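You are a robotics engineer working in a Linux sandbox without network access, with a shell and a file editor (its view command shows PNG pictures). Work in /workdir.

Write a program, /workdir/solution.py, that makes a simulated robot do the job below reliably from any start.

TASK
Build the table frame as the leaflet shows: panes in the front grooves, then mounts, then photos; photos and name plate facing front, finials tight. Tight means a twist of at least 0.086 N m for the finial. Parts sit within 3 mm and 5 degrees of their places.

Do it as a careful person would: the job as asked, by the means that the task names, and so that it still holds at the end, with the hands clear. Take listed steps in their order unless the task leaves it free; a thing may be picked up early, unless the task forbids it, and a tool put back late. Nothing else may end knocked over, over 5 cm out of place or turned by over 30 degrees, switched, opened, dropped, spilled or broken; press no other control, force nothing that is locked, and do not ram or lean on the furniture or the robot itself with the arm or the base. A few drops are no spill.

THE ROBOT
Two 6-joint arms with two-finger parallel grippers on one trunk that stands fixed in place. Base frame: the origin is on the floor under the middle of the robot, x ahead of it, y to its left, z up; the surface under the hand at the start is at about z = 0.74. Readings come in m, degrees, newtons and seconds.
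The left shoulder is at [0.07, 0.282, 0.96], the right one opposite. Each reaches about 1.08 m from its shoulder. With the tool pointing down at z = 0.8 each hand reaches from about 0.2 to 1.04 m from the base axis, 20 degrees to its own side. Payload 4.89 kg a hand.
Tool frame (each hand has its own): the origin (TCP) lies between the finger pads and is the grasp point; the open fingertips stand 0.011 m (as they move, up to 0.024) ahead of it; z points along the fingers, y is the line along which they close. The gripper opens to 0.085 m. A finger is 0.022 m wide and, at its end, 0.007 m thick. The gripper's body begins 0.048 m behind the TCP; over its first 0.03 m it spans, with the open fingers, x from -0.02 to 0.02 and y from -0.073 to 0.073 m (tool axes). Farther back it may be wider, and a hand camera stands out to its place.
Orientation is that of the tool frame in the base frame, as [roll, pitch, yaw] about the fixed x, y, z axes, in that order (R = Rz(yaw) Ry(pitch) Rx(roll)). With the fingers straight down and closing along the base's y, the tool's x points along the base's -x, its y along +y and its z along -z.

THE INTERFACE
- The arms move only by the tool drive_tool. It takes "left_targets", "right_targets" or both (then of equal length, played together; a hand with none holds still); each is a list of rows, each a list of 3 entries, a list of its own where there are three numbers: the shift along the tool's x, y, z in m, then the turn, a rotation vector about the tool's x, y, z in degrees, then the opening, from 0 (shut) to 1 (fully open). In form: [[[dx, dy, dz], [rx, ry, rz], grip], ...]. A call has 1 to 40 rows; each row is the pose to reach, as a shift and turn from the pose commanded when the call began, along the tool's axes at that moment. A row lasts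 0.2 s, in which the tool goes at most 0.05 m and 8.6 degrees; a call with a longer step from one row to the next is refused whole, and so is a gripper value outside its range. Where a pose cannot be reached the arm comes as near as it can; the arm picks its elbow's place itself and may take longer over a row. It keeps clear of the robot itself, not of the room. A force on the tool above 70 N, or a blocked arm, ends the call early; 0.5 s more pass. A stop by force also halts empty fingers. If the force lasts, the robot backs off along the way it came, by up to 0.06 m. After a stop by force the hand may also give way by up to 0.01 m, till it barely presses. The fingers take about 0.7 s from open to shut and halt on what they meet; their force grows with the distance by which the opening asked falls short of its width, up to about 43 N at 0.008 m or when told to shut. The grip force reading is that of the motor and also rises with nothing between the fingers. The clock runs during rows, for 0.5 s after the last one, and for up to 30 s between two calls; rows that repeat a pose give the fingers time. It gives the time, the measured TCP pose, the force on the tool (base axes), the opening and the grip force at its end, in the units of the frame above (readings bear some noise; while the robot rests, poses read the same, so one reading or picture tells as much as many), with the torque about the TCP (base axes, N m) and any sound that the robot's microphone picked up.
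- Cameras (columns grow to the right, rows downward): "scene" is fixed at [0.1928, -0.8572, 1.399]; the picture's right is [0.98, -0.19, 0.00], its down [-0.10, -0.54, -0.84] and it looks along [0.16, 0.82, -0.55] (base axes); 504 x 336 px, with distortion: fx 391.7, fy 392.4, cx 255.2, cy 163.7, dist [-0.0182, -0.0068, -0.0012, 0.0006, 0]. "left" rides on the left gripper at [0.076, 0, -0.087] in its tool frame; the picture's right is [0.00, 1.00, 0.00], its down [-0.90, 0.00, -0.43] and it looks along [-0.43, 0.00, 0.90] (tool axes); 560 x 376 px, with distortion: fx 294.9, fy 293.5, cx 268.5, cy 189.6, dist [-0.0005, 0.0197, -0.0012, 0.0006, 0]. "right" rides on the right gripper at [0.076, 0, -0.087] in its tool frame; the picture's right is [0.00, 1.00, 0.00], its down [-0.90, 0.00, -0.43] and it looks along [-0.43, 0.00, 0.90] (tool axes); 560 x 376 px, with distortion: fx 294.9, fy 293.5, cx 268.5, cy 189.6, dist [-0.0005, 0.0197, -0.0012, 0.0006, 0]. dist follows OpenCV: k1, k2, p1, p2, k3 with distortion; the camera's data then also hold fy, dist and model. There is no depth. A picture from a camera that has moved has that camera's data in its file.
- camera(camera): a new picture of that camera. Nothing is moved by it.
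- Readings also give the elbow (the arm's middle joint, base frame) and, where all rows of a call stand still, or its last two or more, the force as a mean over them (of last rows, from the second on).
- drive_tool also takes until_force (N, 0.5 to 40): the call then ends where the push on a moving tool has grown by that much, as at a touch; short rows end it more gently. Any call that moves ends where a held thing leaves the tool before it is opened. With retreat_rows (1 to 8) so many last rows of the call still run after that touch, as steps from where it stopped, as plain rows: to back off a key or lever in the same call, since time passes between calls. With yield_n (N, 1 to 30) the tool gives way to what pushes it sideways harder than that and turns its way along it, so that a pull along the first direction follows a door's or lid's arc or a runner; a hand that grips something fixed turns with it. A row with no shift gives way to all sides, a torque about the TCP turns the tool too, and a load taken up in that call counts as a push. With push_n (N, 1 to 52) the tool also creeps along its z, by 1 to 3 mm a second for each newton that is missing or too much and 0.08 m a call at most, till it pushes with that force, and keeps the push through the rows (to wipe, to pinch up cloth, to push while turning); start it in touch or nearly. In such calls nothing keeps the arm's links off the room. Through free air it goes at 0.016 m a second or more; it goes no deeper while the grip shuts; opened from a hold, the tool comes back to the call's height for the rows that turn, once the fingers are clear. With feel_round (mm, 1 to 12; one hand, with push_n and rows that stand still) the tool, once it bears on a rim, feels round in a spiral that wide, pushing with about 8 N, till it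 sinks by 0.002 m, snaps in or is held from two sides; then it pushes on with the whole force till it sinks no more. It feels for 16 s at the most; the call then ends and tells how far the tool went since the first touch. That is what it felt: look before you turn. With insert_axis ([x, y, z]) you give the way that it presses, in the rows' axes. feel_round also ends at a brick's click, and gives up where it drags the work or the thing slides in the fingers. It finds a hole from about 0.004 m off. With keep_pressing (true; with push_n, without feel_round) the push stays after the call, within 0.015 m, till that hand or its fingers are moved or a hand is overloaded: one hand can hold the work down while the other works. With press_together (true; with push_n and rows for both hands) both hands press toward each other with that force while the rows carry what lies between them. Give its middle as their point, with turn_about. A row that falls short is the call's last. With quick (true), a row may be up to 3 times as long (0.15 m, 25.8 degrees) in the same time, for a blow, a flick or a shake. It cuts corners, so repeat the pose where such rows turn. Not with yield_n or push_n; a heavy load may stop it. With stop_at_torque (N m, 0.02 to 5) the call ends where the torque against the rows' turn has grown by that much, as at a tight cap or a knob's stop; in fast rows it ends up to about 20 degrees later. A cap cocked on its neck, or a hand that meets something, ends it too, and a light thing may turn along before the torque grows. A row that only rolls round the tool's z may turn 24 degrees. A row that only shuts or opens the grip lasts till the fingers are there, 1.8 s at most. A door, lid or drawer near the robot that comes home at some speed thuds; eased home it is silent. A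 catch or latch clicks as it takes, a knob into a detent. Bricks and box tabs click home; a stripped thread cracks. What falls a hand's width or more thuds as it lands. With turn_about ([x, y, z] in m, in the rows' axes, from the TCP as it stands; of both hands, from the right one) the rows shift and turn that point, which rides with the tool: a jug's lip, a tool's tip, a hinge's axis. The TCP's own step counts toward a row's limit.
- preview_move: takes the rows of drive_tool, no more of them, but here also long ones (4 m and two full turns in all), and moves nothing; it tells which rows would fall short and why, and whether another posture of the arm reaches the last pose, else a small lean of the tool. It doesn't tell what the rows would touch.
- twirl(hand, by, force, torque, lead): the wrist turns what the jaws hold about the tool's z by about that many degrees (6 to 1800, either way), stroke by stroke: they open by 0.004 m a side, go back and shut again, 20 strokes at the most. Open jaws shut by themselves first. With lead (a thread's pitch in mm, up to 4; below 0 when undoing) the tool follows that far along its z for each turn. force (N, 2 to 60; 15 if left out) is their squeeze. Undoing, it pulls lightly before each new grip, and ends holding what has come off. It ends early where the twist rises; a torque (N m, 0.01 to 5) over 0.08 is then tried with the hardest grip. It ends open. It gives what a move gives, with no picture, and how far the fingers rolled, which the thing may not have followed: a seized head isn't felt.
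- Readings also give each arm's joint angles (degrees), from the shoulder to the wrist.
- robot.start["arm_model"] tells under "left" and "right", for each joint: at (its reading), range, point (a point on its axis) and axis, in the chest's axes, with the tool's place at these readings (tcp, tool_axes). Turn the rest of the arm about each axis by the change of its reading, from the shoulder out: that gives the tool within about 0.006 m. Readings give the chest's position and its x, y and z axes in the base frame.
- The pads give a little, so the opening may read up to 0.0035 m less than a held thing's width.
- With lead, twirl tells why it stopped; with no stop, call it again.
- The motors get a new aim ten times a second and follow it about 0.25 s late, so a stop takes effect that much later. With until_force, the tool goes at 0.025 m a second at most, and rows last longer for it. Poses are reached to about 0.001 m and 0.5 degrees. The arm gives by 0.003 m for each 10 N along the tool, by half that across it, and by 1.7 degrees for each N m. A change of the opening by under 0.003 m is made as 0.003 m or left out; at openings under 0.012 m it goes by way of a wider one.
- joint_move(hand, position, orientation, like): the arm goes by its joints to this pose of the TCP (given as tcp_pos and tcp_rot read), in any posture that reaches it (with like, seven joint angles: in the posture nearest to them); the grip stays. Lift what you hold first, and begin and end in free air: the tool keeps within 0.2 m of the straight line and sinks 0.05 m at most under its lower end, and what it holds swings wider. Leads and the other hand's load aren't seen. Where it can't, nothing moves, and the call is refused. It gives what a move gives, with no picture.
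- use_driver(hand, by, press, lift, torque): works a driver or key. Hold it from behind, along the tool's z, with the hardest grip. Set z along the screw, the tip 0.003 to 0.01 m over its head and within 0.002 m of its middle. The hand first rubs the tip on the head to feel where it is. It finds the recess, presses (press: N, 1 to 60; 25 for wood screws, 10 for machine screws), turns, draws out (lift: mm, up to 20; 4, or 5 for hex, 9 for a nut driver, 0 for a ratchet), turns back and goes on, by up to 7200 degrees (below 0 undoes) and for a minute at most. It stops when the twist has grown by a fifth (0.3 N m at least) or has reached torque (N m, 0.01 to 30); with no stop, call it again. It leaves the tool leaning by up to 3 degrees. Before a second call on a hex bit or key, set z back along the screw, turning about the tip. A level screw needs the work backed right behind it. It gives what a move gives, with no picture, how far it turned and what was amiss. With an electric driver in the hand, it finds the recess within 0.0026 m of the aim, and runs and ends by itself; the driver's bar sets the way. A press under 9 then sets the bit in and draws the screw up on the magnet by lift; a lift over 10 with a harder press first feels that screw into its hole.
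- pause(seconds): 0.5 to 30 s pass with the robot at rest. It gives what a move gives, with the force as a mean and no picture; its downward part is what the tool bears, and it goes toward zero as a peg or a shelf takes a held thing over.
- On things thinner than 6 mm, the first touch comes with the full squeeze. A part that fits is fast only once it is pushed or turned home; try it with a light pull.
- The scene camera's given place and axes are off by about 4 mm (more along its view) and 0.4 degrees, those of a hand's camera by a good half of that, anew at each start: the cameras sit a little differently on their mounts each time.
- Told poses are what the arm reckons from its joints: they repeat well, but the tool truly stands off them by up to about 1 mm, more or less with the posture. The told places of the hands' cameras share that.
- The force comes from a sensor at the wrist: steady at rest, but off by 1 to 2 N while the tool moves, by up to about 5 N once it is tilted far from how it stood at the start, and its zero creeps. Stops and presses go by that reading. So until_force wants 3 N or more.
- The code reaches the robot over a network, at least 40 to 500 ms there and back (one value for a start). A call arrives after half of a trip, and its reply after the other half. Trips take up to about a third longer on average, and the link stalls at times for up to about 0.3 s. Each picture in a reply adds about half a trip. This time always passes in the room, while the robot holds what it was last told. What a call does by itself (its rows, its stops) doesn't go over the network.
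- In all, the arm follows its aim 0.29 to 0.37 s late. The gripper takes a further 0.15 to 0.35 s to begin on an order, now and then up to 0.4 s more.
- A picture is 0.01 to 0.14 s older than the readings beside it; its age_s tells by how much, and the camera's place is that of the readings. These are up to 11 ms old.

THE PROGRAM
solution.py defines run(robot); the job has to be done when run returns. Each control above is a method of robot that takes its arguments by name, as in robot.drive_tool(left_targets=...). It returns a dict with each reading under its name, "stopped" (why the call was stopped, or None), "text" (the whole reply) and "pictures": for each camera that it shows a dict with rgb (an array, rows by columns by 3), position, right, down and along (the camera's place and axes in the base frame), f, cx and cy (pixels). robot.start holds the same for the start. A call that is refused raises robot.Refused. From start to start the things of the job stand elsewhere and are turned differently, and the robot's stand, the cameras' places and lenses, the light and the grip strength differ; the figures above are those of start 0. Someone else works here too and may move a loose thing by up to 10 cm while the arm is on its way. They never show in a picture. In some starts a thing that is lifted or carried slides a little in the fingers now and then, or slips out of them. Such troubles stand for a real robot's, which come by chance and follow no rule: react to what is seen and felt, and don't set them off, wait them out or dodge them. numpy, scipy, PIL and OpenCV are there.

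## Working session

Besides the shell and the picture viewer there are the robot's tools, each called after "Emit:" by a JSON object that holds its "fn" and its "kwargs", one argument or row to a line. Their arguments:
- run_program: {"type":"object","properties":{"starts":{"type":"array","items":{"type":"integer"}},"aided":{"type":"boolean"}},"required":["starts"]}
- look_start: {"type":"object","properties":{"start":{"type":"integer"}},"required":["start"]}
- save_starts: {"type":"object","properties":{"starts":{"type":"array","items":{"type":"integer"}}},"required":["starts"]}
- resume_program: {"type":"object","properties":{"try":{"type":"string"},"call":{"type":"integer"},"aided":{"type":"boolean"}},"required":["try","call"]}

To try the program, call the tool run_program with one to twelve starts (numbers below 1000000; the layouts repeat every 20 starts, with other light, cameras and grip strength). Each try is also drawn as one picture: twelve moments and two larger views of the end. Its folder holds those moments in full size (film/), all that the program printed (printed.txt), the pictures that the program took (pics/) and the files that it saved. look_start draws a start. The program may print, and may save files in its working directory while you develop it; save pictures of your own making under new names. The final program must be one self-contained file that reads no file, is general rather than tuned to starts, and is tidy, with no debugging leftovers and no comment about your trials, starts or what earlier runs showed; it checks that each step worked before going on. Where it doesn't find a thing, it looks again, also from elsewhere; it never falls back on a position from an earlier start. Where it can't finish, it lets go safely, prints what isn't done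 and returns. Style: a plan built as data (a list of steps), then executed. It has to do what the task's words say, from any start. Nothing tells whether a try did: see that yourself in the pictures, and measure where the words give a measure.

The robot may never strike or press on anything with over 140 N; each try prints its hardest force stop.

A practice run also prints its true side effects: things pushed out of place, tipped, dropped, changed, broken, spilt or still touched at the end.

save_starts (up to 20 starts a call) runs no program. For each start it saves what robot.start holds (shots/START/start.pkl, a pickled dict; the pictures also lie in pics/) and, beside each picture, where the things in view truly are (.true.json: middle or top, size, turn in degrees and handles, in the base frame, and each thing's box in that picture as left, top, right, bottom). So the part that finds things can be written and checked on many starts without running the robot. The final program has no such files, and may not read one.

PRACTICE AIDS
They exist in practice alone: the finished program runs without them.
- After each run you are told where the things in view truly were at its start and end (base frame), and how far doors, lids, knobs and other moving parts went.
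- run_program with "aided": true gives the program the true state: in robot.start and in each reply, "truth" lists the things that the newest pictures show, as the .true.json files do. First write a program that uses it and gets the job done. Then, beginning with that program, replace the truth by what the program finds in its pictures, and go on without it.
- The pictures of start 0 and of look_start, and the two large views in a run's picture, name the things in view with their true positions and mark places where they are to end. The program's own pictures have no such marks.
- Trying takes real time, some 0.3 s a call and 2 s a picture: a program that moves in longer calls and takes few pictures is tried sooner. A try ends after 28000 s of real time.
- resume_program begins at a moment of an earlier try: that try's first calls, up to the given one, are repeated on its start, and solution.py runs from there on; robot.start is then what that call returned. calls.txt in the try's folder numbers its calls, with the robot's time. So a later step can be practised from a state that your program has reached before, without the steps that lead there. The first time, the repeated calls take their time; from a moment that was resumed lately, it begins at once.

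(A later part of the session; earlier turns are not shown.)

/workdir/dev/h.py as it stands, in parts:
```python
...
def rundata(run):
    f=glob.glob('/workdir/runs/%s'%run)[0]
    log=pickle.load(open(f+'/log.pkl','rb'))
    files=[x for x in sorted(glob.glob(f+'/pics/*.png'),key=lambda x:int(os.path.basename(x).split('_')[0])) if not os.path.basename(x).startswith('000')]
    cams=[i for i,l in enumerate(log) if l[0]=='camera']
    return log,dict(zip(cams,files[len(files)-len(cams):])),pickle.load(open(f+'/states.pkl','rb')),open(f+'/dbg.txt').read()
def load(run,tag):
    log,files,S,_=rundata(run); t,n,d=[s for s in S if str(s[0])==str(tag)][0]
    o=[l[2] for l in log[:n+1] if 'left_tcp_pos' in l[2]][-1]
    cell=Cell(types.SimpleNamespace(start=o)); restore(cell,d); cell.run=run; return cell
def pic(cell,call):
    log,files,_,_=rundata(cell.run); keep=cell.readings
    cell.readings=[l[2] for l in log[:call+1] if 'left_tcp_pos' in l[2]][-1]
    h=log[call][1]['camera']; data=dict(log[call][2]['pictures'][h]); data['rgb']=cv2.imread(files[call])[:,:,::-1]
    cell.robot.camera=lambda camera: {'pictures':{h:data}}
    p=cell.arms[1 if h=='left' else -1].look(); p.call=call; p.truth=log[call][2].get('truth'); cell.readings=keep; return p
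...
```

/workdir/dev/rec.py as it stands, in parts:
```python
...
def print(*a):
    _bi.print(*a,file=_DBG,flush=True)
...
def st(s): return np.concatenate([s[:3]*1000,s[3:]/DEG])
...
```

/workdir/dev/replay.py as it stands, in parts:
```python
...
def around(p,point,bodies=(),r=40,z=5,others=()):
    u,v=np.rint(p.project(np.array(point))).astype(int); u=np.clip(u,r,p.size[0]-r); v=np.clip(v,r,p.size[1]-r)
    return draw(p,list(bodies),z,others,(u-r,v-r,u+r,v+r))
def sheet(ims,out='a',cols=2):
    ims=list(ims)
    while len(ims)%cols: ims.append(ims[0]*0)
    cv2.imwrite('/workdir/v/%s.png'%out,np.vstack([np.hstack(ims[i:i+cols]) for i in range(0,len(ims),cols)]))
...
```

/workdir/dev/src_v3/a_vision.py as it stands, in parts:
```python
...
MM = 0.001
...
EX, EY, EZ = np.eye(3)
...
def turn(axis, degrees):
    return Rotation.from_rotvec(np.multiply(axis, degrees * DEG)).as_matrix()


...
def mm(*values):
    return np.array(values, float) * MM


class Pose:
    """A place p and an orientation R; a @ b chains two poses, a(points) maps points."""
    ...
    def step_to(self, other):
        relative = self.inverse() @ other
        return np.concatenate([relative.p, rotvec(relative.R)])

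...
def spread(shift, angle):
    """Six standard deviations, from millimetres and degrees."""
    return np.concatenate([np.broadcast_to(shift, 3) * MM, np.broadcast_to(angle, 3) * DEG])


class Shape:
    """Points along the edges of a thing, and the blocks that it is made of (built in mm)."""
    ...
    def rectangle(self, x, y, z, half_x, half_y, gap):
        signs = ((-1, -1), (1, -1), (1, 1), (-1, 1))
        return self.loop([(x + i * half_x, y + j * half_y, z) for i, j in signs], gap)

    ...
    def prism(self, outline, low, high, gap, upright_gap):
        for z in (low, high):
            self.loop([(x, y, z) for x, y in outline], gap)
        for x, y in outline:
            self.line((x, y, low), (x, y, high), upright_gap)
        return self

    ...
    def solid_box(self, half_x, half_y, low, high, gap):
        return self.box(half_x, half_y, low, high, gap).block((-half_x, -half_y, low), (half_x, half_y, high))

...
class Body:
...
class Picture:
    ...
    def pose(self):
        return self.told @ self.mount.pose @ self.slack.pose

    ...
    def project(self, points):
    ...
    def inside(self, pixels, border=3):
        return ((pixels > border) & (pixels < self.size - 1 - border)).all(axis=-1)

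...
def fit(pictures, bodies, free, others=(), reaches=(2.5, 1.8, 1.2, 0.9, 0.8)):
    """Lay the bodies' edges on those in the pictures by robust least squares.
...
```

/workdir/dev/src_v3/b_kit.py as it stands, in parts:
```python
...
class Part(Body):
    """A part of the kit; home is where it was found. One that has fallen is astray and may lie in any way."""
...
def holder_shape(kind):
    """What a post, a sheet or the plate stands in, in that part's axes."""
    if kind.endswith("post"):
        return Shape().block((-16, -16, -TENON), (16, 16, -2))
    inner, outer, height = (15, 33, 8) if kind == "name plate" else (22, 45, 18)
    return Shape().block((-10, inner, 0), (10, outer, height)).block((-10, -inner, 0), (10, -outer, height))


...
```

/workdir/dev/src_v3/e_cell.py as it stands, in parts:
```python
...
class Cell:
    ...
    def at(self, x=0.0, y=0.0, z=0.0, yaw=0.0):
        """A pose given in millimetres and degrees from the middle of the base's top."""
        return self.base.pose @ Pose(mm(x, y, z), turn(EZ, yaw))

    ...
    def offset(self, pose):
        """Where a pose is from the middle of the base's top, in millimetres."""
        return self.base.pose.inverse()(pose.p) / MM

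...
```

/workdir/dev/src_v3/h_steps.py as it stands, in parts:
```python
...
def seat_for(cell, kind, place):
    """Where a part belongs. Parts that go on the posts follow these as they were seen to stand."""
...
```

View /tmp/a.png

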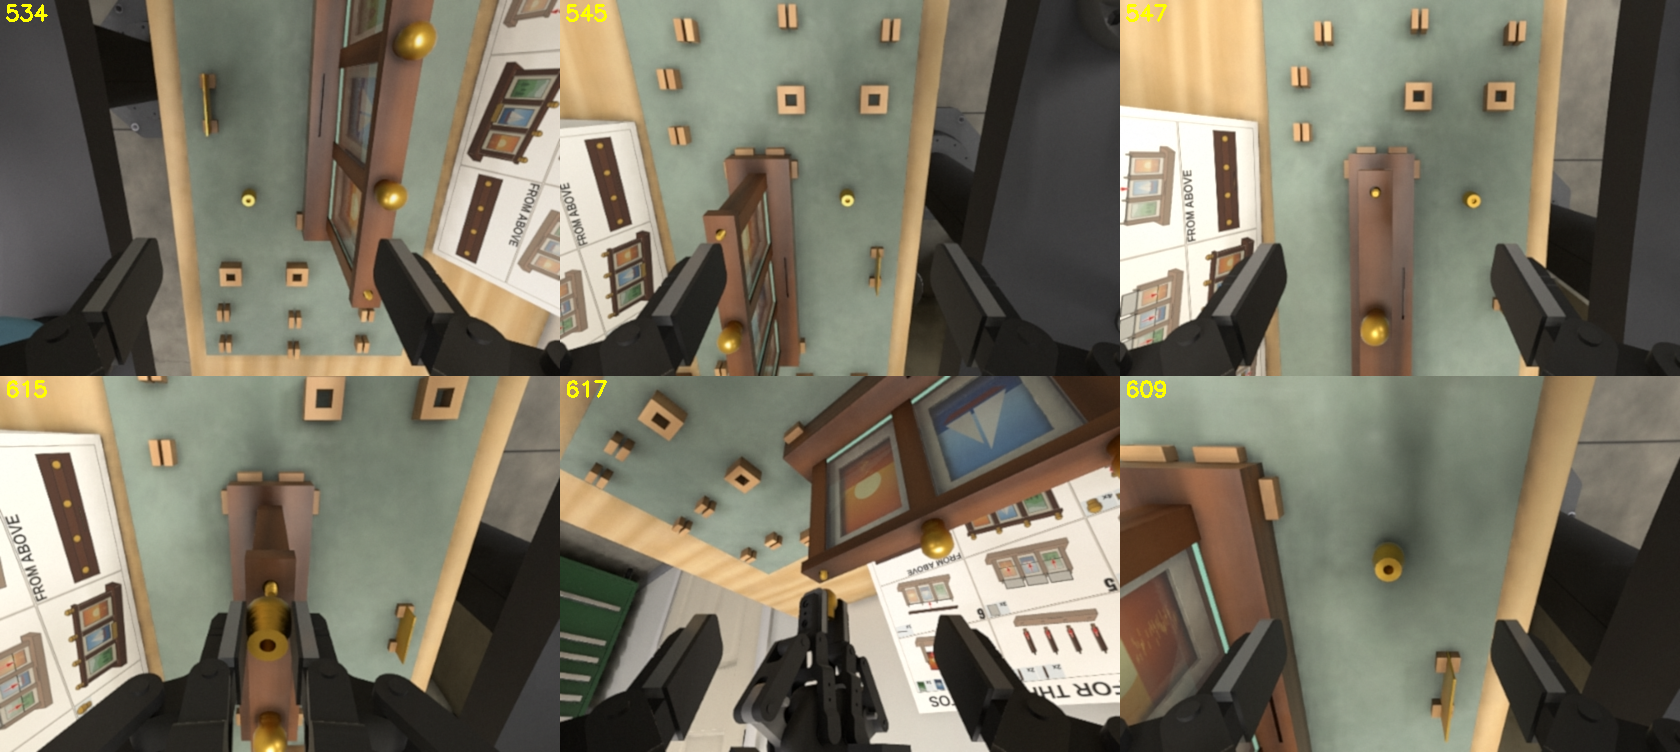

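View /tmp/b.png

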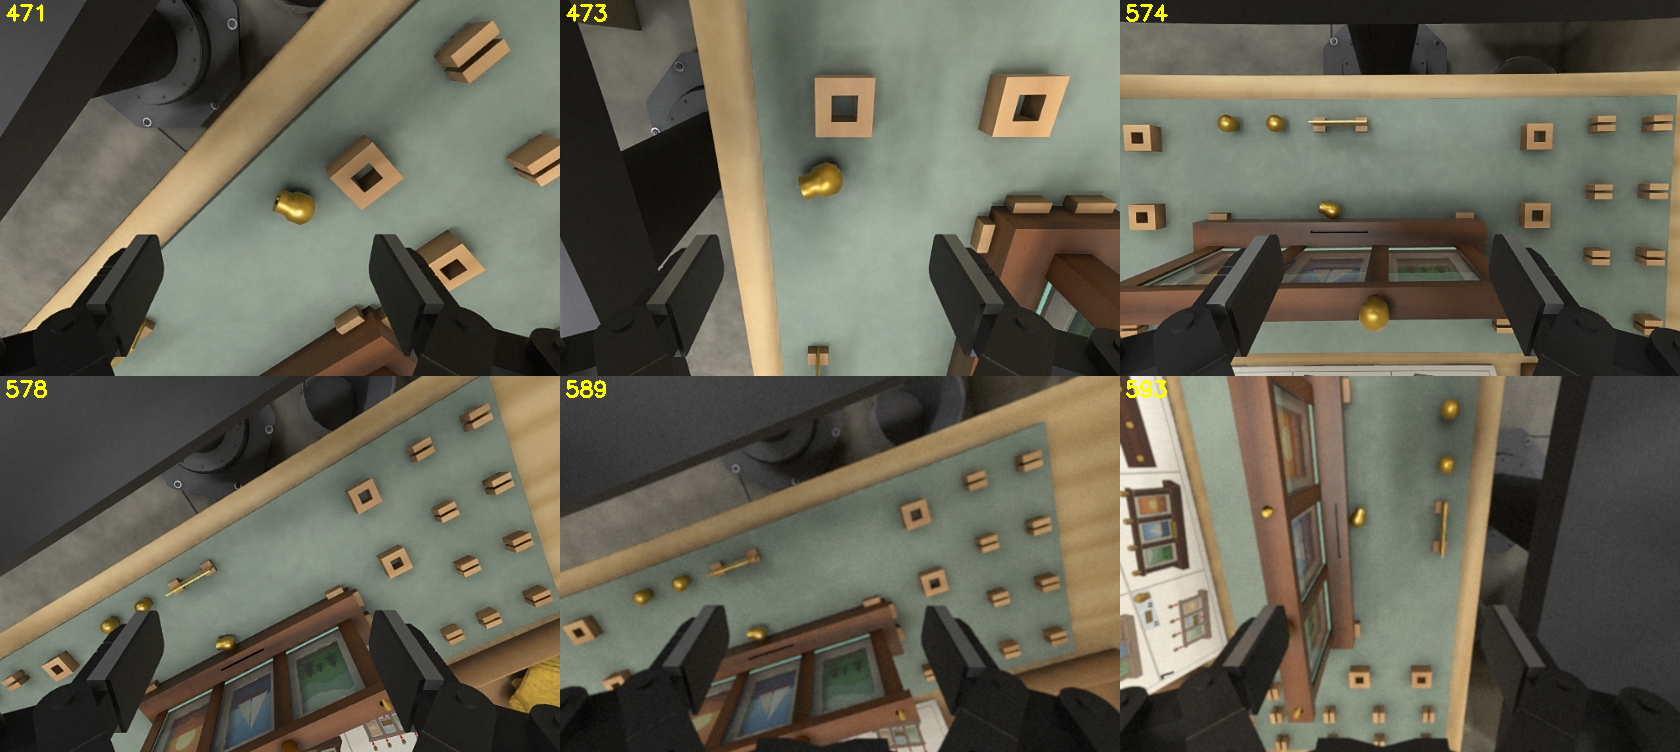

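View /tmp/c.png

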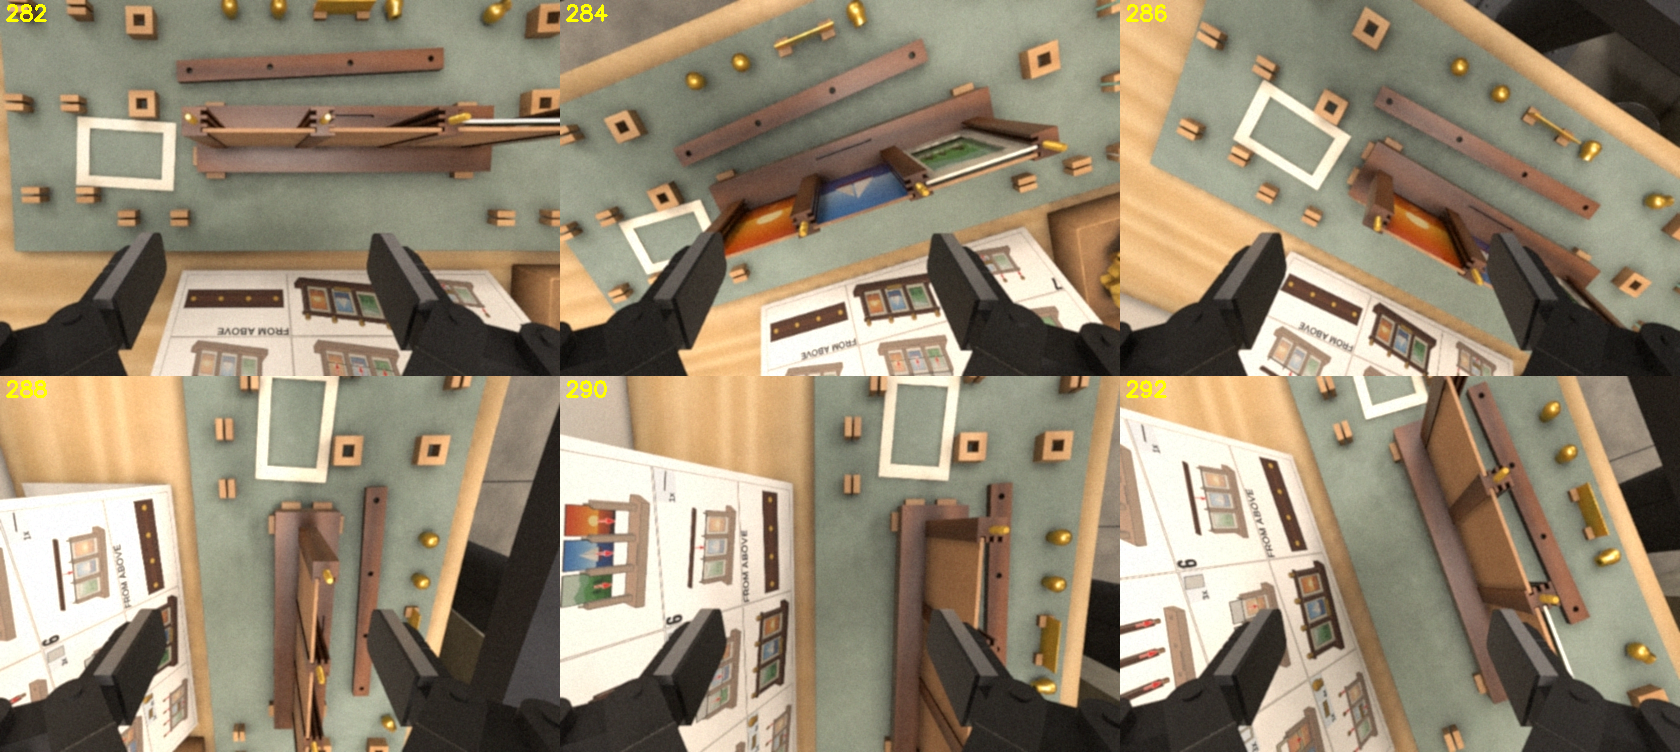

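```bash
cd /workdir; python3 - <<'P'
import pickle,numpy as np
log=pickle.load(open('runs/018_start124/log.pkl','rb'))
for i in list(range(473,478))+list(range(496,500))+list(range(562,568)):
    n,k,o=log[i]
    if n=='camera': continue
    print(i,n,[ (kk,len(v)) if 'targets' in kk else (kk,v) for kk,v in k.items()],o['left_tcp_pos'],o['left_tcp_rot'],o['left_ft_force'],o['left_ft_torque'],o['left_gripper_width'],o['left_joint angles'],o['stopped'])
P
cat dev/e9.py; cat dev/replay.py; sed -n 160,172p runs/018_start126/dbg.txt | cut -c1-220;  sed -n 190,203p runs/018_start120/dbg.txt | cut -c1-220; sed -n 28,60p runs/018_start122/dbg.txt | cut -c1-160
```

```text
474 drive_tool [('left_targets', 13)] [0.3368, 0.1577, 0.8287] [-179.8, 24.7, 6.9] [-1.2, -0.8, 0.0] [0.08, -0.17, 0.02] 0.0344 [16.4, 10.5, 0.0, 127.3, 114.8, 80.6, -158.6] None
475 drive_tool [('left_targets', 6), ('until_force', 8)] [0.3186, 0.1562, 0.7878] [-179.7, 24.7, 7.0] [-1.1, -0.9, 0.3] [0.06, -0.1, 0.03] 0.0344 [17.4, 14.5, 0.0, 131.4, 123.1, 80.3, -157.6] stopped in row 6 (left hand): the force on the tool changed by as much as was asked; the commanded pose now lies on the row's line, as far along as the tool got
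476 drive_tool [('left_targets', 7)] [0.3395, 0.1587, 0.8333] [-179.8, 24.7, 7.0] [-1.3, -0.6, -0.4] [0.04, -0.15, 0.01] 0.0344 [16.2, 10.1, 0.0, 126.8, 113.9, 80.7, -158.8] None
477 drive_tool [('left_targets', 27)] [0.4199, 0.4504, 1.122] [179.8, 0.0, 135.1] [-0.4, -0.4, 0.1] [0.05, -0.06, 0.03] 0.0344 [-26.6, -21.7, 0.0, 110.4, 88.9, 90.0, -71.5] None
496 drive_tool [('left_targets', 13)] [0.3238, 0.1574, 0.8304] [-179.6, 15.0, 7.7] [-0.7, -0.4, 0.4] [0.04, -0.11, 0.04] 0.034 [19.2, 5.1, 0.0, 133.9, 125.3, 83.6, -153.9] None
497 drive_tool [('left_targets', 6), ('until_force', 8)] [0.3126, 0.1556, 0.7878] [-179.5, 15.0, 7.7] [-0.6, -0.1, 1.1] [0.03, -0.09, 0.04] 0.0344 [20.1, 10.8, 0.0, 137.2, 134.4, 83.5, -153.0] stopped in row 6 (left hand): the force on the tool changed by as much as was asked; the commanded pose now lies on the row's line, as far along as the tool got
498 drive_tool [('left_targets', 6)] [0.3261, 0.1575, 0.8361] [-179.6, 15.0, 7.7] [-0.8, -0.5, -0.4] [0.05, -0.1, 0.01] 0.034 [19.1, 4.5, 0.0, 133.3, 124.2, 83.6, -154.0] None
499 drive_tool [('left_targets', 27)] [0.4197, 0.4494, 1.122] [-179.9, 0.1, 134.9] [-0.2, -0.8, 0.2] [0.1, -0.04, 0.02] 0.034 [-26.6, -21.6, 0.0, 110.3, 88.6, 89.9, -71.6] None
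562 drive_tool [('left_targets', 13)] [0.3364, 0.1575, 0.8284] [179.5, 25.3, 7.0] [-1.1, -0.6, 0.1] [0.06, -0.15, 0.03] 0.034 [15.9, 10.6, 0.0, 127.4, 114.6, 79.9, -159.1] None
563 drive_tool [('left_targets', 6), ('until_force', 8)] [0.3164, 0.1545, 0.7839] [179.5, 25.2, 7.0] [-0.3, -3.3, 1.6] [0.05, -0.09, 0.04] 0.0336 [17.1, 15.0, 0.0, 131.9, 123.8, 79.5, -157.9] None
564 drive_tool [('left_targets', 2)] [0.3162, 0.1546, 0.7857] [179.3, 25.2, 7.0] [0.0, -1.8, 5.9] [0.07, -0.05, 0.0] 0.02 [17.0, 14.8, 0.0, 131.9, 123.6, 79.4, -158.0] None
565 drive_tool [('left_targets', 6)] [0.3151, 0.1549, 0.8232] [179.5, 25.2, 7.0] [-1.0, -1.3, -1.0] [0.12, -0.1, -0.02] 0.0192 [17.1, 9.3, 0.0, 130.2, 116.5, 79.5, -157.9] None
566 drive_tool [('left_targets', 40)] [0.3474, 0.0356, 1.0228] [-172.3, -61.4, -102.8] [-1.1, 0.1, 0.1] [0.02, -0.06, 0.22] 0.0192 [7.0, -11.0, 0.0, 140.5, 134.7, 28.4, 91.8] None
567 drive_tool [('left_targets', 6)] [0.3468, 0.033, 0.8871] [180.0, -64.7, -90.1] [-1.4, 0.6, 1.7] [0.18, -0.07, 0.26] 0.0 [6.6, 21.4, 0.0, 150.9, 185.7, 26.1, 104.9] stopped in row 6 (left hand): the held thing left the tool; the commanded pose is now the measured one
import traceback
_call=Arm.call
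FUSE=[None]
def _call2(self,control,**kw):
    key=self.name+'_targets'
    if FUSE[0] is not None and self.load and self.opening==0 and key in kw:
        rows=kw[key]
        if FUSE[0]<len(rows):
            k=int(FUSE[0]); FUSE[0]=None
            rows=[r if i<k else [r[0],r[1],min(1,(self.width+7)/85)] for i,r in enumerate(rows[:k+4])]
            rows+=[rows[-1]]*2
            self.cell.readings=self.cell.robot.drive_tool(**{key:rows})
            print('  DROP',self.load.name,self.cell.offset(self.load_pose))
            self.aim=self.tool; self.cell.lose(self.load,self.load_pose); raise Trouble('dropped')
        FUSE[0]-=len(rows)
    return _call(self,control,**kw)
Arm.call=_call2
def run(robot):
    r=Rec(robot); cell=Cell(r); rng=np.random.default_rng(int(np.asarray(robot.start['pictures']['left']['rgb'],np.int64).sum())+SEED)
    try:
        if STATE: restore(cell,STATE)
        else: cell.survey(); snapshot(cell,'survey')
        for i,step in enumerate(PLAN):
            if (step.kind,step.place) in cell.built or i in SKIP: continue
            FUSE[0]=int(rng.integers(2,9) if rng.random()<0.7 else rng.integers(8,20)) if rng.random()<RATE(i) and not cell.fallen else None
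            print('STEP',i,step.kind,step.place,FUSE,r.n)
            try:
                part,seat=perform(cell,step)
                part.pose=Pose([*part.pose.p[:2],seat.p[2]],seat.R); cell.built[step.kind,step.place]=part; cell.failed_grips.clear()
            except Missing as e:
                print('  GAVE UP',e); FUSE[0]=None
                if i<4: break
                stand_back(cell); put_down(cell); cell.fallen.clear()
                for p in cell.loose:
                    if p.astray and p.name!='finial': cell.fixtures.append(p)
                cell.loose=[p for p in cell.loose if not p.astray]
                for p in cell.fixtures:
                    if not len(p.shape.blocks): p.shape.blocks=np.zeros((1,2,3))
            snapshot(cell,i)
        stand_back(cell)
    except Exception: print(traceback.format_exc())
    finally: r.save()
import sys; sys.path.insert(0,'/workdir/dev')
import pickle,glob,os,time,json
for _f in sorted(glob.glob('/workdir/src/[a-y]_*.py')):
    exec(compile(open(_f).read(),_f,'exec'))
np.set_printoptions(precision=2, suppress=True, linewidth=170)
def st(s): return np.concatenate([s[:3]*1000,s[3:]/DEG])
def pp(P): return np.concatenate([P.p*1000,rotvec(P.R)/DEG])
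class _C: pass
def loadlog(folder):
    """returns log, list of pictures (with .arm, .call, .tool, .truth), cell"""
    folder=glob.glob('/workdir/runs/%s'%folder)[0]
    log=pickle.load(open(folder+'/log.pkl','rb'))
    files=[f for f in sorted(glob.glob(folder+'/pics/*.png'),key=lambda f:int(os.path.basename(f).split('_')[0])) if not os.path.basename(f).startswith('000')]
    files=files[len(files)-sum(l[0]=='camera' for l in log):]
    cell=_C(); cell.readings=log[0][2]; cell.robot=_C(); cell.arms={1:Arm(cell,'left'),-1:Arm(cell,'right')}
    pics=[]; k=0
    for i,(name,kw,o) in enumerate(log):
        if name=='camera':
            h=kw['camera']; f=files[k]; k+=1; assert h in f,(h,f)
            if h=='scene': continue
            data=dict(o['pictures'][h]); data['rgb']=cv2.imread(f)[:,:,::-1]
            cell.robot.camera=lambda camera: {**cell.readings,'pictures':{h:data}}
            arm=cell.arms[1 if h=='left' else -1]
            p=arm.look(); p.arm=arm; p.call=i; p.tool=arm.tool; p.other_tool=arm.other.tool; p.truth=o.get('truth'); p.file=f; pics.append(p)
        elif 'left_tcp_pos' in o: cell.readings=o
    return log,pics,cell
def draw(p,bodies,z=2,others=(),crop=None):
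    im=cv2.resize(p.rgb[:,:,::-1].astype(np.uint8),None,fx=z,fy=z,interpolation=cv2.INTER_CUBIC)
    for b in bodies:
        pts,n=p.edge_samples(b,[*bodies,*others])
        if not len(pts): continue
        uv=p.project(b.pose(pts)); off,s_=p.nearest_edges(uv,n,0.8)
        for (u,v),o,s in zip((uv+.5)*z-.5,off,s_):
            cv2.circle(im,(int(round(u*8)),int(round(v*8))),8,(0,255,0) if abs(o)<0.9 and s>0.5 else (0,0,255),-1,cv2.LINE_AA,3)
    if crop is not None: im=im[int(crop[1]*z):int(crop[3]*z),int(crop[0]*z):int(crop[2]*z)]
    return im
def around(p,point,bodies=(),r=40,z=5,others=()):
    u,v=np.rint(p.project(np.array(point))).astype(int); u=np.clip(u,r,p.size[0]-r); v=np.clip(v,r,p.size[1]-r)
    return draw(p,list(bodies),z,others,(u-r,v-r,u+r,v+r))
def sheet(ims,out='a',cols=2):
    ims=list(ims)
    while len(ims)%cols: ims.append(ims[0]*0)
    cv2.imwrite('/workdir/v/%s.png'%out,np.vstack([np.hstack(ims[i:i+cols]) for i in range(0,len(ims),cols)]))
def dimfit(make,d0,items,others=()):
    d0=np.array(d0,float); A=np.eye(len(d0))*0.01; b=np.zeros(len(d0)); s0=make(d0)
    Js=[(make(d0+1e-6*e).points-s0.points)/1e-6 for e in np.eye(len(d0))]
    for p,pose in items:
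        W=pose(s0.points); seen=p.sees(W,[Body('',s0,pose),*others])
        uv=p.project(W); al=p.project(pose(s0.points+MM*s0.tangents))-uv; seen&=np.linalg.norm(al,axis=1)>.15
        if not seen.any(): continue
        n=unit(al[seen])[:,::-1]*(1,-1); off,s=p.nearest_edges(uv[seen],n,1.5)
        J=np.array([((p.project(pose(s0.points+0.01*j))-uv)[seen]*n).sum(1)/0.01 for j in Js]).T
        w=s/(1+(off/0.8)**2)**2; A+=J.T@(J*w[:,None]); b+=J.T@(w*off)
    return d0+np.linalg.solve(A,b)
  twirl [   0.06    0.8     2.4    -0.      0.95 -179.9 ] None
  twirl [   2.02    1.01    3.27   -0.14    1.22 -136.37] None
     #473 twirl r t=1533 [ 464.1 -103.5  954. ] [176.8, 0.1, 176.1] F [0.1, 0.1, 0.0] w 0.0307 fingers rolled: 238.0 | stopped: the twist at the wrist rose to the torque asked for
  twirl [ 2.09 -1.59  4.27  0.76  0.2  94.09] the twist at the wrist rose to the torque asked for
  confirm finial 0.38 [-0.47 -0.5   0.62 -0.1   0.11  0.05] 478 1541.7
finial 3: the finial does not sit right
  VIEWS 'finial' [484, 486, 488, 490, 492, 495, 497, 499, 501, 503, 505]
  guess 0.32 [-0.06 -0.4  -0.34 -0.19  0.81 -0.  ]
  guess 0.09 [-0.08 -0.25 -0.46  0.14 -0.31 -0.  ]
  finials [(0.79, -163, -140, -15, 0), (0.72, 0, 152, 156, 0), (0.68, 0, -52, 156, 0), (0.68, 0, 51, 156, 0)]
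  sought finial [  0.07 -52.45 155.62] [ 0.  0. -0.] True
  take finial 20.5 [ 1.07  0.05 -0.81  0.    0.4  -0.26] [0.3 0.6 1. ] 32.7
     #509 twirl r t=1637 [ 462.5 -101.4  953.3] [-179.9, -0.3, -125.7] F [-0.6, 0.1, 0.9] w 0.0307 fingers rolled: 20.0 | stopped: the twist at the wrist rose to the torque asked for
  take name plate 70.0 [-0.24 -0.55 -0.31 -0.09 -0.1  -0.23] [ 0.  -1.   0.6] 23.0
  watch 0.92 [-0.09  0.06  0.28 -0.02 -0.81  0.03] 70.0 556
  steady 2 False [-0.28  0.06  0.02 -0.19 -0.16 -0.31]
  probe (0, 0) True [-0.19  0.06  8.92 -0.19 -0.16 -0.31] [-1.1 -0.6  0.8]
  watch 0.95 [-0.19  0.06  0.17  0.08 -0.4  -0.04] 70.0 565
  steady 0 False [ 0.16 -0.09 -0.17  0.15 -0.08  0.16]
  probe (0, 0) False [ 0.05 -0.19  2.33  0.15 -0.08  0.16] [-0.7 -0.1  0.3]
  lower [-0.05 -0.05  0.13  0.05 -0.08  0.13] [-0.1 -0.2  0.8]
  confirm name plate 0.57 [ 0.38  0.03  3.52  0.05  0.15 -0.09] 576 1702.7
name plate 1: the name plate does not sit right
  VIEWS 'name plate' [582, 584, 586, 588, 590, 593, 595, 597, 599, 601, 603]
  guess 0.61 [ 0.68 -0.19  1.19  0.37 -1.94  0.03]
  sought name plate [-27.32  -0.19  -7.81] [ 0.37 -1.94  0.03] True
UNDONE []
  watch 0.6 [ 0.16 -0.01  0.12 -0.   -0.05 -0.03] 22.4 126
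  steady 1 False [ 0.27  0.19 -0.2   0.05 -0.02 -0.04]
  probe (0, 0) True [ 0.27  0.09 22.8   0.05 -0.02 -0.04] [ 0.  -0.4  0.3]
  watch 0.61 [-0.14 -0.5   0.01 -0.3   0.04 -0.02] 22.4 134
  steady 2 False [ 0.09  0.25  0.33 -0.08  0.01 -0.07]
  probe (0.5, 0) True [ 0.49  0.15 23.23 -0.18  0.01 -0.07] [-0.5 -0.1  0.2]
  watch 0.58 [-0.11 -0.18  0.06 -0.1   0.05 -0.03] 22.4 143
  steady 1 False [ 0.24  0.06  0.1   0.13 -0.14 -0.08]
  probe (-0.5, 0) True [-0.26  0.17 23.1   0.23 -0.14 -0.08] [-0.4 -0.4  0.1]
  watch 0.58 [-0.09 -0.35  0.14 -0.2   0.03  0.01] 22.4 151
  steady 0 False [ 0.14 -0.43  0.69 -0.06 -0.11 -0.07]
  probe (0, 0.8) True [ 0.14  0.47 23.39 -0.06 -0.01 -0.07] [-0.3 -0.5  0. ]
  watch 0.57 [-0.1  -0.33 -0.07 -0.15  0.06 -0.02] 22.4 158
  steady 0 False [-0.4  -0.09  0.28 -0.14 -0.05 -0.09]
  probe (0, -0.8) True [-0.4  -0.89 23.28 -0.14 -0.05 -0.09] [-0.3  0.1  0. ]
  watch 0.59 [-0.06 -0.08  0.05 -0.08  0.03 -0.02] 22.4 165
  steady 2 False [0.18 0.21 0.52 0.21 0.09 0.38]
  probe (1, 0) True [ 0.98  0.31 23.52  0.21  0.09  0.38] [-0.2 -0.2  0.1]
  watch 0.6 [-0.24 -0.22  0.18 -0.14  0.12  0.03] 22.4 174
  steady 2 False [ 0.11  0.11  0.48  0.05 -0.28 -0.11]
  probe (-1, 0) True [-0.9   0.11 23.48  0.05 -0.08 -0.11] [ 1.2 -0.7  0.3]
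  watch 0.58 [ 0.06 -0.44 -0.09 -0.21 -0.02 -0.03] 22.4 183
  steady 1 False [-0.44  0.04  0.17 -0.03  0.27 -0.07]
  probe (0, 0) True [-0.44  0.04 23.17 -0.03  0.27 -0.07] [ 0.7 -0.3 -0.1]
  watch 0.59 [ 0.12  0.07  0.04 -0.02 -0.07 -0.05] 22.4 191
  steady 1 False [ 0.01 -0.4   0.51 -0.17 -0.21 -0.18]
  probe (0, 0) True [ 0.01 -0.4  23.51 -0.17 -0.21 -0.18] [ 0.  -0.4 -0.1]
double post 2: the double post does not go in
  watch 0.78 [ -0.17   0.57 -22.06   0.09   0.02  -0.23] 22.4 204
  watch 0.8 [ 0.22 -0.89 -0.99 -0.01 -0.04  0.05] 22.4 209
  examine [1.6  1.6  0.78 0.78 1.5  1.5  0.7  0.7 ] [ -4.59  -0.21 141.84 126.05 126.86   2.05]
  hand over [  0.   -16.85  24.   -69.28 -69.28 -69.28] (34, 22.4) [ 421.85  -51.66 1186.54  101.16  101.76  -41.27]
  take double post 22.4 [-0.5   0.43 -0.78 -0.08  0.05 -0.03] [ 0.9 -3.8  0.3] 39.7
```

```bash
cd /workdir; cat > dev/t40.py <<'P'
exec(open('/workdir/dev/h.py').read())
import re
ims=[]
for run in sys.argv[1:]:
    log,files,S,dbg=rundata(run)
    m=re.findall(r'confirm name plate (\S+) \[(.*?)\] (\d+)',dbg)
    if not m: continue
    call=int(m[0][2]); cell=load(run,17)
    cs=[c for c in sorted(files) if c<=call][-2:]
    ps=[pic(cell,c) for c in cs]
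    fit(ps,cell.frame,{p.slack:spread(0.7,0.08) for p in ps},[],reaches=(2,1.2,0.9))
    seat=seat_for(cell,'name plate',0); out=[]
    for lean in (-8,-4,0,4,8):
        part=Part('name plate',seat@Pose(mm(0,0,4.5),turn(EY,lean))@Pose(mm(0,0,-4.5)))
        sh=fit(ps,[part],{part:spread([0.5,0.5,0.3],[0.3,3,0.7])},cell.frame,reaches=(1.2,0.9,0.8))[part]
        out.append((sh,st(seat.step_to(part.pose)),part))
    print(run,m[0][0],[(round(s,2),round(t[4],1)) for s,t,_ in out], max(out,key=lambda o:o[0])[1])
    b=max(out,key=lambda o:o[0])[2]
    ims+=[around(p,b.middle,[b],r=70,z=3,others=cell.frame) for p in ps]
sheet(ims[:8],'a',4)
P
python3 dev/t40.py 018_start120 018_start122 018_start123 018_start125 018_start126 013_start1 013_start10 013_start12 013_start13 013_start14 013_start3 2>&1 | tail -20
```

```text
018_start120 0.57 [(np.float64(0.37), np.float64(-9.2)), (np.float64(0.36), np.float64(-4.7)), (np.float64(0.4), np.float64(1.1)), (np.float64(0.72), np.float64(4.2)), (np.float64(0.88), np.float64(9.2))] [-0.83 -0.44 -0.52  0.15  9.18  0.02]
018_start122 0.77 [(np.float64(0.4), np.float64(-7.9)), (np.float64(0.79), np.float64(-1.6)), (np.float64(0.77), np.float64(-0.4)), (np.float64(0.53), np.float64(4.5)), (np.float64(0.26), np.float64(8.1))] [ 0.33 -0.03 -0.38 -0.07 -1.57  0.23]
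018_start123 0.77 [(np.float64(0.34), np.float64(-8.9)), (np.float64(0.38), np.float64(-4.1)), (np.float64(0.77), np.float64(0.6)), (np.float64(0.76), np.float64(4.4)), (np.float64(0.63), np.float64(7.1))] [ 0.31 -0.11 -0.44  0.25  0.64 -0.  ]
018_start125 0.68 [(np.float64(0.4), np.float64(-7.9)), (np.float64(0.66), np.float64(-3.3)), (np.float64(0.57), np.float64(0.5)), (np.float64(0.73), np.float64(4.1)), (np.float64(0.5), np.float64(7.6))] [-0.61 -0.02 -0.16 -0.02  4.05 -0.15]
018_start126 0.74 [(np.float64(0.29), np.float64(-9.0)), (np.float64(0.58), np.float64(-3.0)), (np.float64(0.74), np.float64(0.1)), (np.float64(0.56), np.float64(4.2)), (np.float64(0.33), np.float64(7.9))] [-0.39  0.28  0.46  0.21  0.06 -0.18]
013_start1 0.73 [(np.float64(0.31), np.float64(-8.9)), (np.float64(0.37), np.float64(-4.5)), (np.float64(0.74), np.float64(-0.4)), (np.float64(0.56), np.float64(4.5)), (np.float64(0.39), np.float64(7.1))] [ 0.38  0.03 -0.19 -0.11 -0.4  -0.08]
013_start10 0.77 [(np.float64(0.36), np.float64(-8.9)), (np.float64(0.45), np.float64(-4.6)), (np.float64(0.77), np.float64(-0.1)), (np.float64(0.59), np.float64(5.2)), (np.float64(0.67), np.float64(6.1))] [ 0.    0.04  0.28  0.07 -0.1  -0.06]
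013_start12 0.8 [(np.float64(0.4), np.float64(-7.1)), (np.float64(0.7), np.float64(-2.3)), (np.float64(0.67), np.float64(-0.2)), (np.float64(0.63), np.float64(4.4)), (np.float64(0.5), np.float64(7.3))] [ 0.39  0.08 -0.2   0.04 -2.26 -0.47]
013_start13 0.74 [(np.float64(0.4), np.float64(-8.4)), (np.float64(0.77), np.float64(-2.6)), (np.float64(0.64), np.float64(0.7)), (np.float64(0.67), np.float64(2.5)), (np.float64(0.38), np.float64(8.3))] [ 0.35  0.1  -0.21 -0.02 -2.63 -0.  ]
013_start14 0.78 [(np.float64(0.38), np.float64(-8.2)), (np.float64(0.76), np.float64(-2.5)), (np.float64(0.78), np.float64(-0.6)), (np.float64(0.69), np.float64(3.0)), (np.float64(0.41), np.float64(8.7))] [ 0.08 -0.02 -0.49 -0.01 -0.6   0.08]
013_start3 0.66 [(np.float64(0.39), np.float64(-7.4)), (np.float64(0.79), np.float64(-1.6)), (np.float64(0.66), np.float64(0.4)), (np.float64(0.55), np.float64(2.7)), (np.float64(0.44), np.float64(9.0))] [ 0.23 -0.   -0.64 -0.06 -1.57  0.  ]
```

View /workdir/v/a.png

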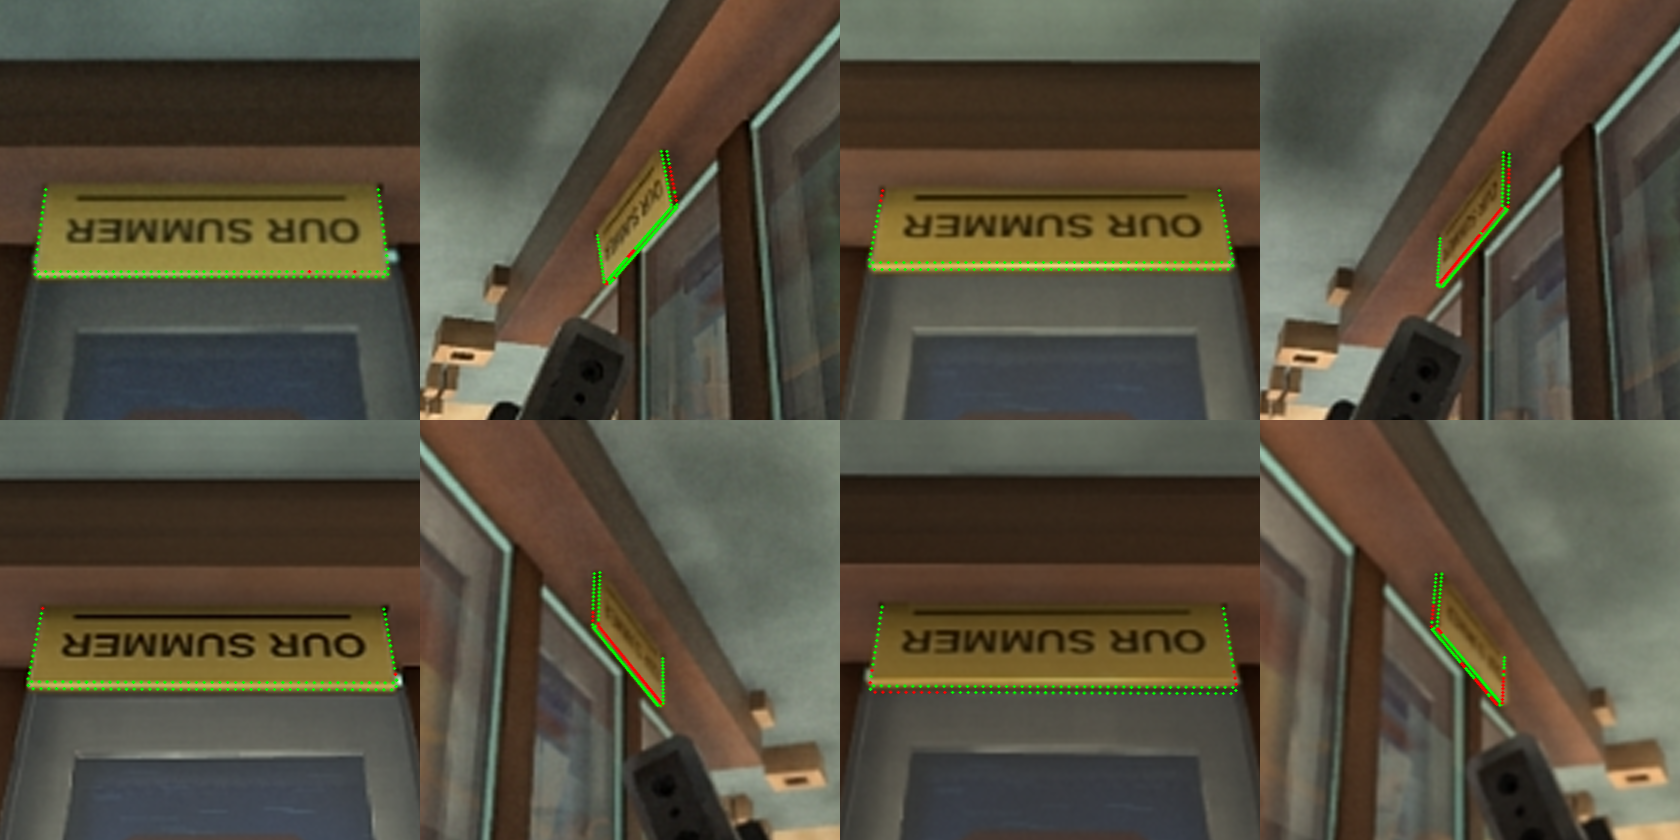

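```bash
cd /workdir; cat > dev/t41.py <<'P'
exec(open('/workdir/dev/h.py').read())
run='018_start124'
cell=load(run,14)
ps=[pic(cell,c) for c in (471,473,574,576,578,580,582,584) if c in rundata(run)[1]]
fit(ps,cell.frame,{p.slack:spread(0.7,0.08) for p in ps},[],reaches=(2,1.2,0.9))
res=[]
for half in np.arange(14,23,1.):
  for top in np.arange(-16,-6,1.):
    b=Body('h',Shape().solid_box(half,half,-30,top,1.5).rectangle(0,0,top,6.6,6.6,1.5),cell.at(-145,250,0))
    res.append((fit(ps,[b],{b:spread([0.5,0.5,0.01],0.01)},reaches=(0.9,0.8))[b],half,top,b))
res.sort(key=lambda r:-r[0]); print([(round(r[0],2),r[1],r[2]) for r in res[:6]], cell.offset(res[0][3].pose))
b=res[0][3]
ims=[around(p,b.pose.p+mm(0,0,-20),[b],r=70,z=3) for p in ps[:2]]
# sheet holder
cell0=load(run,'survey'); 
for part in cell0.loose:
    if part.name in('pane','name plate','mount','hill photo'):
        h=Body('h',Shape(),part.pose)
        for lo,hi in holder_shape(part.name).blocks/MM:
            h.shape.prism([(lo[0],lo[1]),(hi[0],lo[1]),(hi[0],hi[1]),(lo[0],hi[1])],lo[2],hi[2],2,2)
        best=max([pic(cell,c) for c in sorted(rundata(run)[1]) if 400<c<640],key=lambda p:p.inside(p.project(h.pose.p),70)/np.linalg.norm(p.pose.p-h.pose.p))
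        ims.append(around(best,h.pose.p,[h],r=70,z=3))
sheet(ims[:8],'a',4)
P
python3 dev/t41.py
```

```text
[(np.float64(0.89), np.float64(16.0), np.float64(-12.0)), (np.float64(0.89), np.float64(16.0), np.float64(-13.0)), (np.float64(0.81), np.float64(16.0), np.float64(-11.0)), (np.float64(0.8), np.float64(16.0), np.float64(-14.0)), (np.float64(0.73), np.float64(16.0), np.float64(-15.0)), (np.float64(0.71), np.float64(16.0), np.float64(-10.0))] [-144.98  249.95   -0.  ]
```

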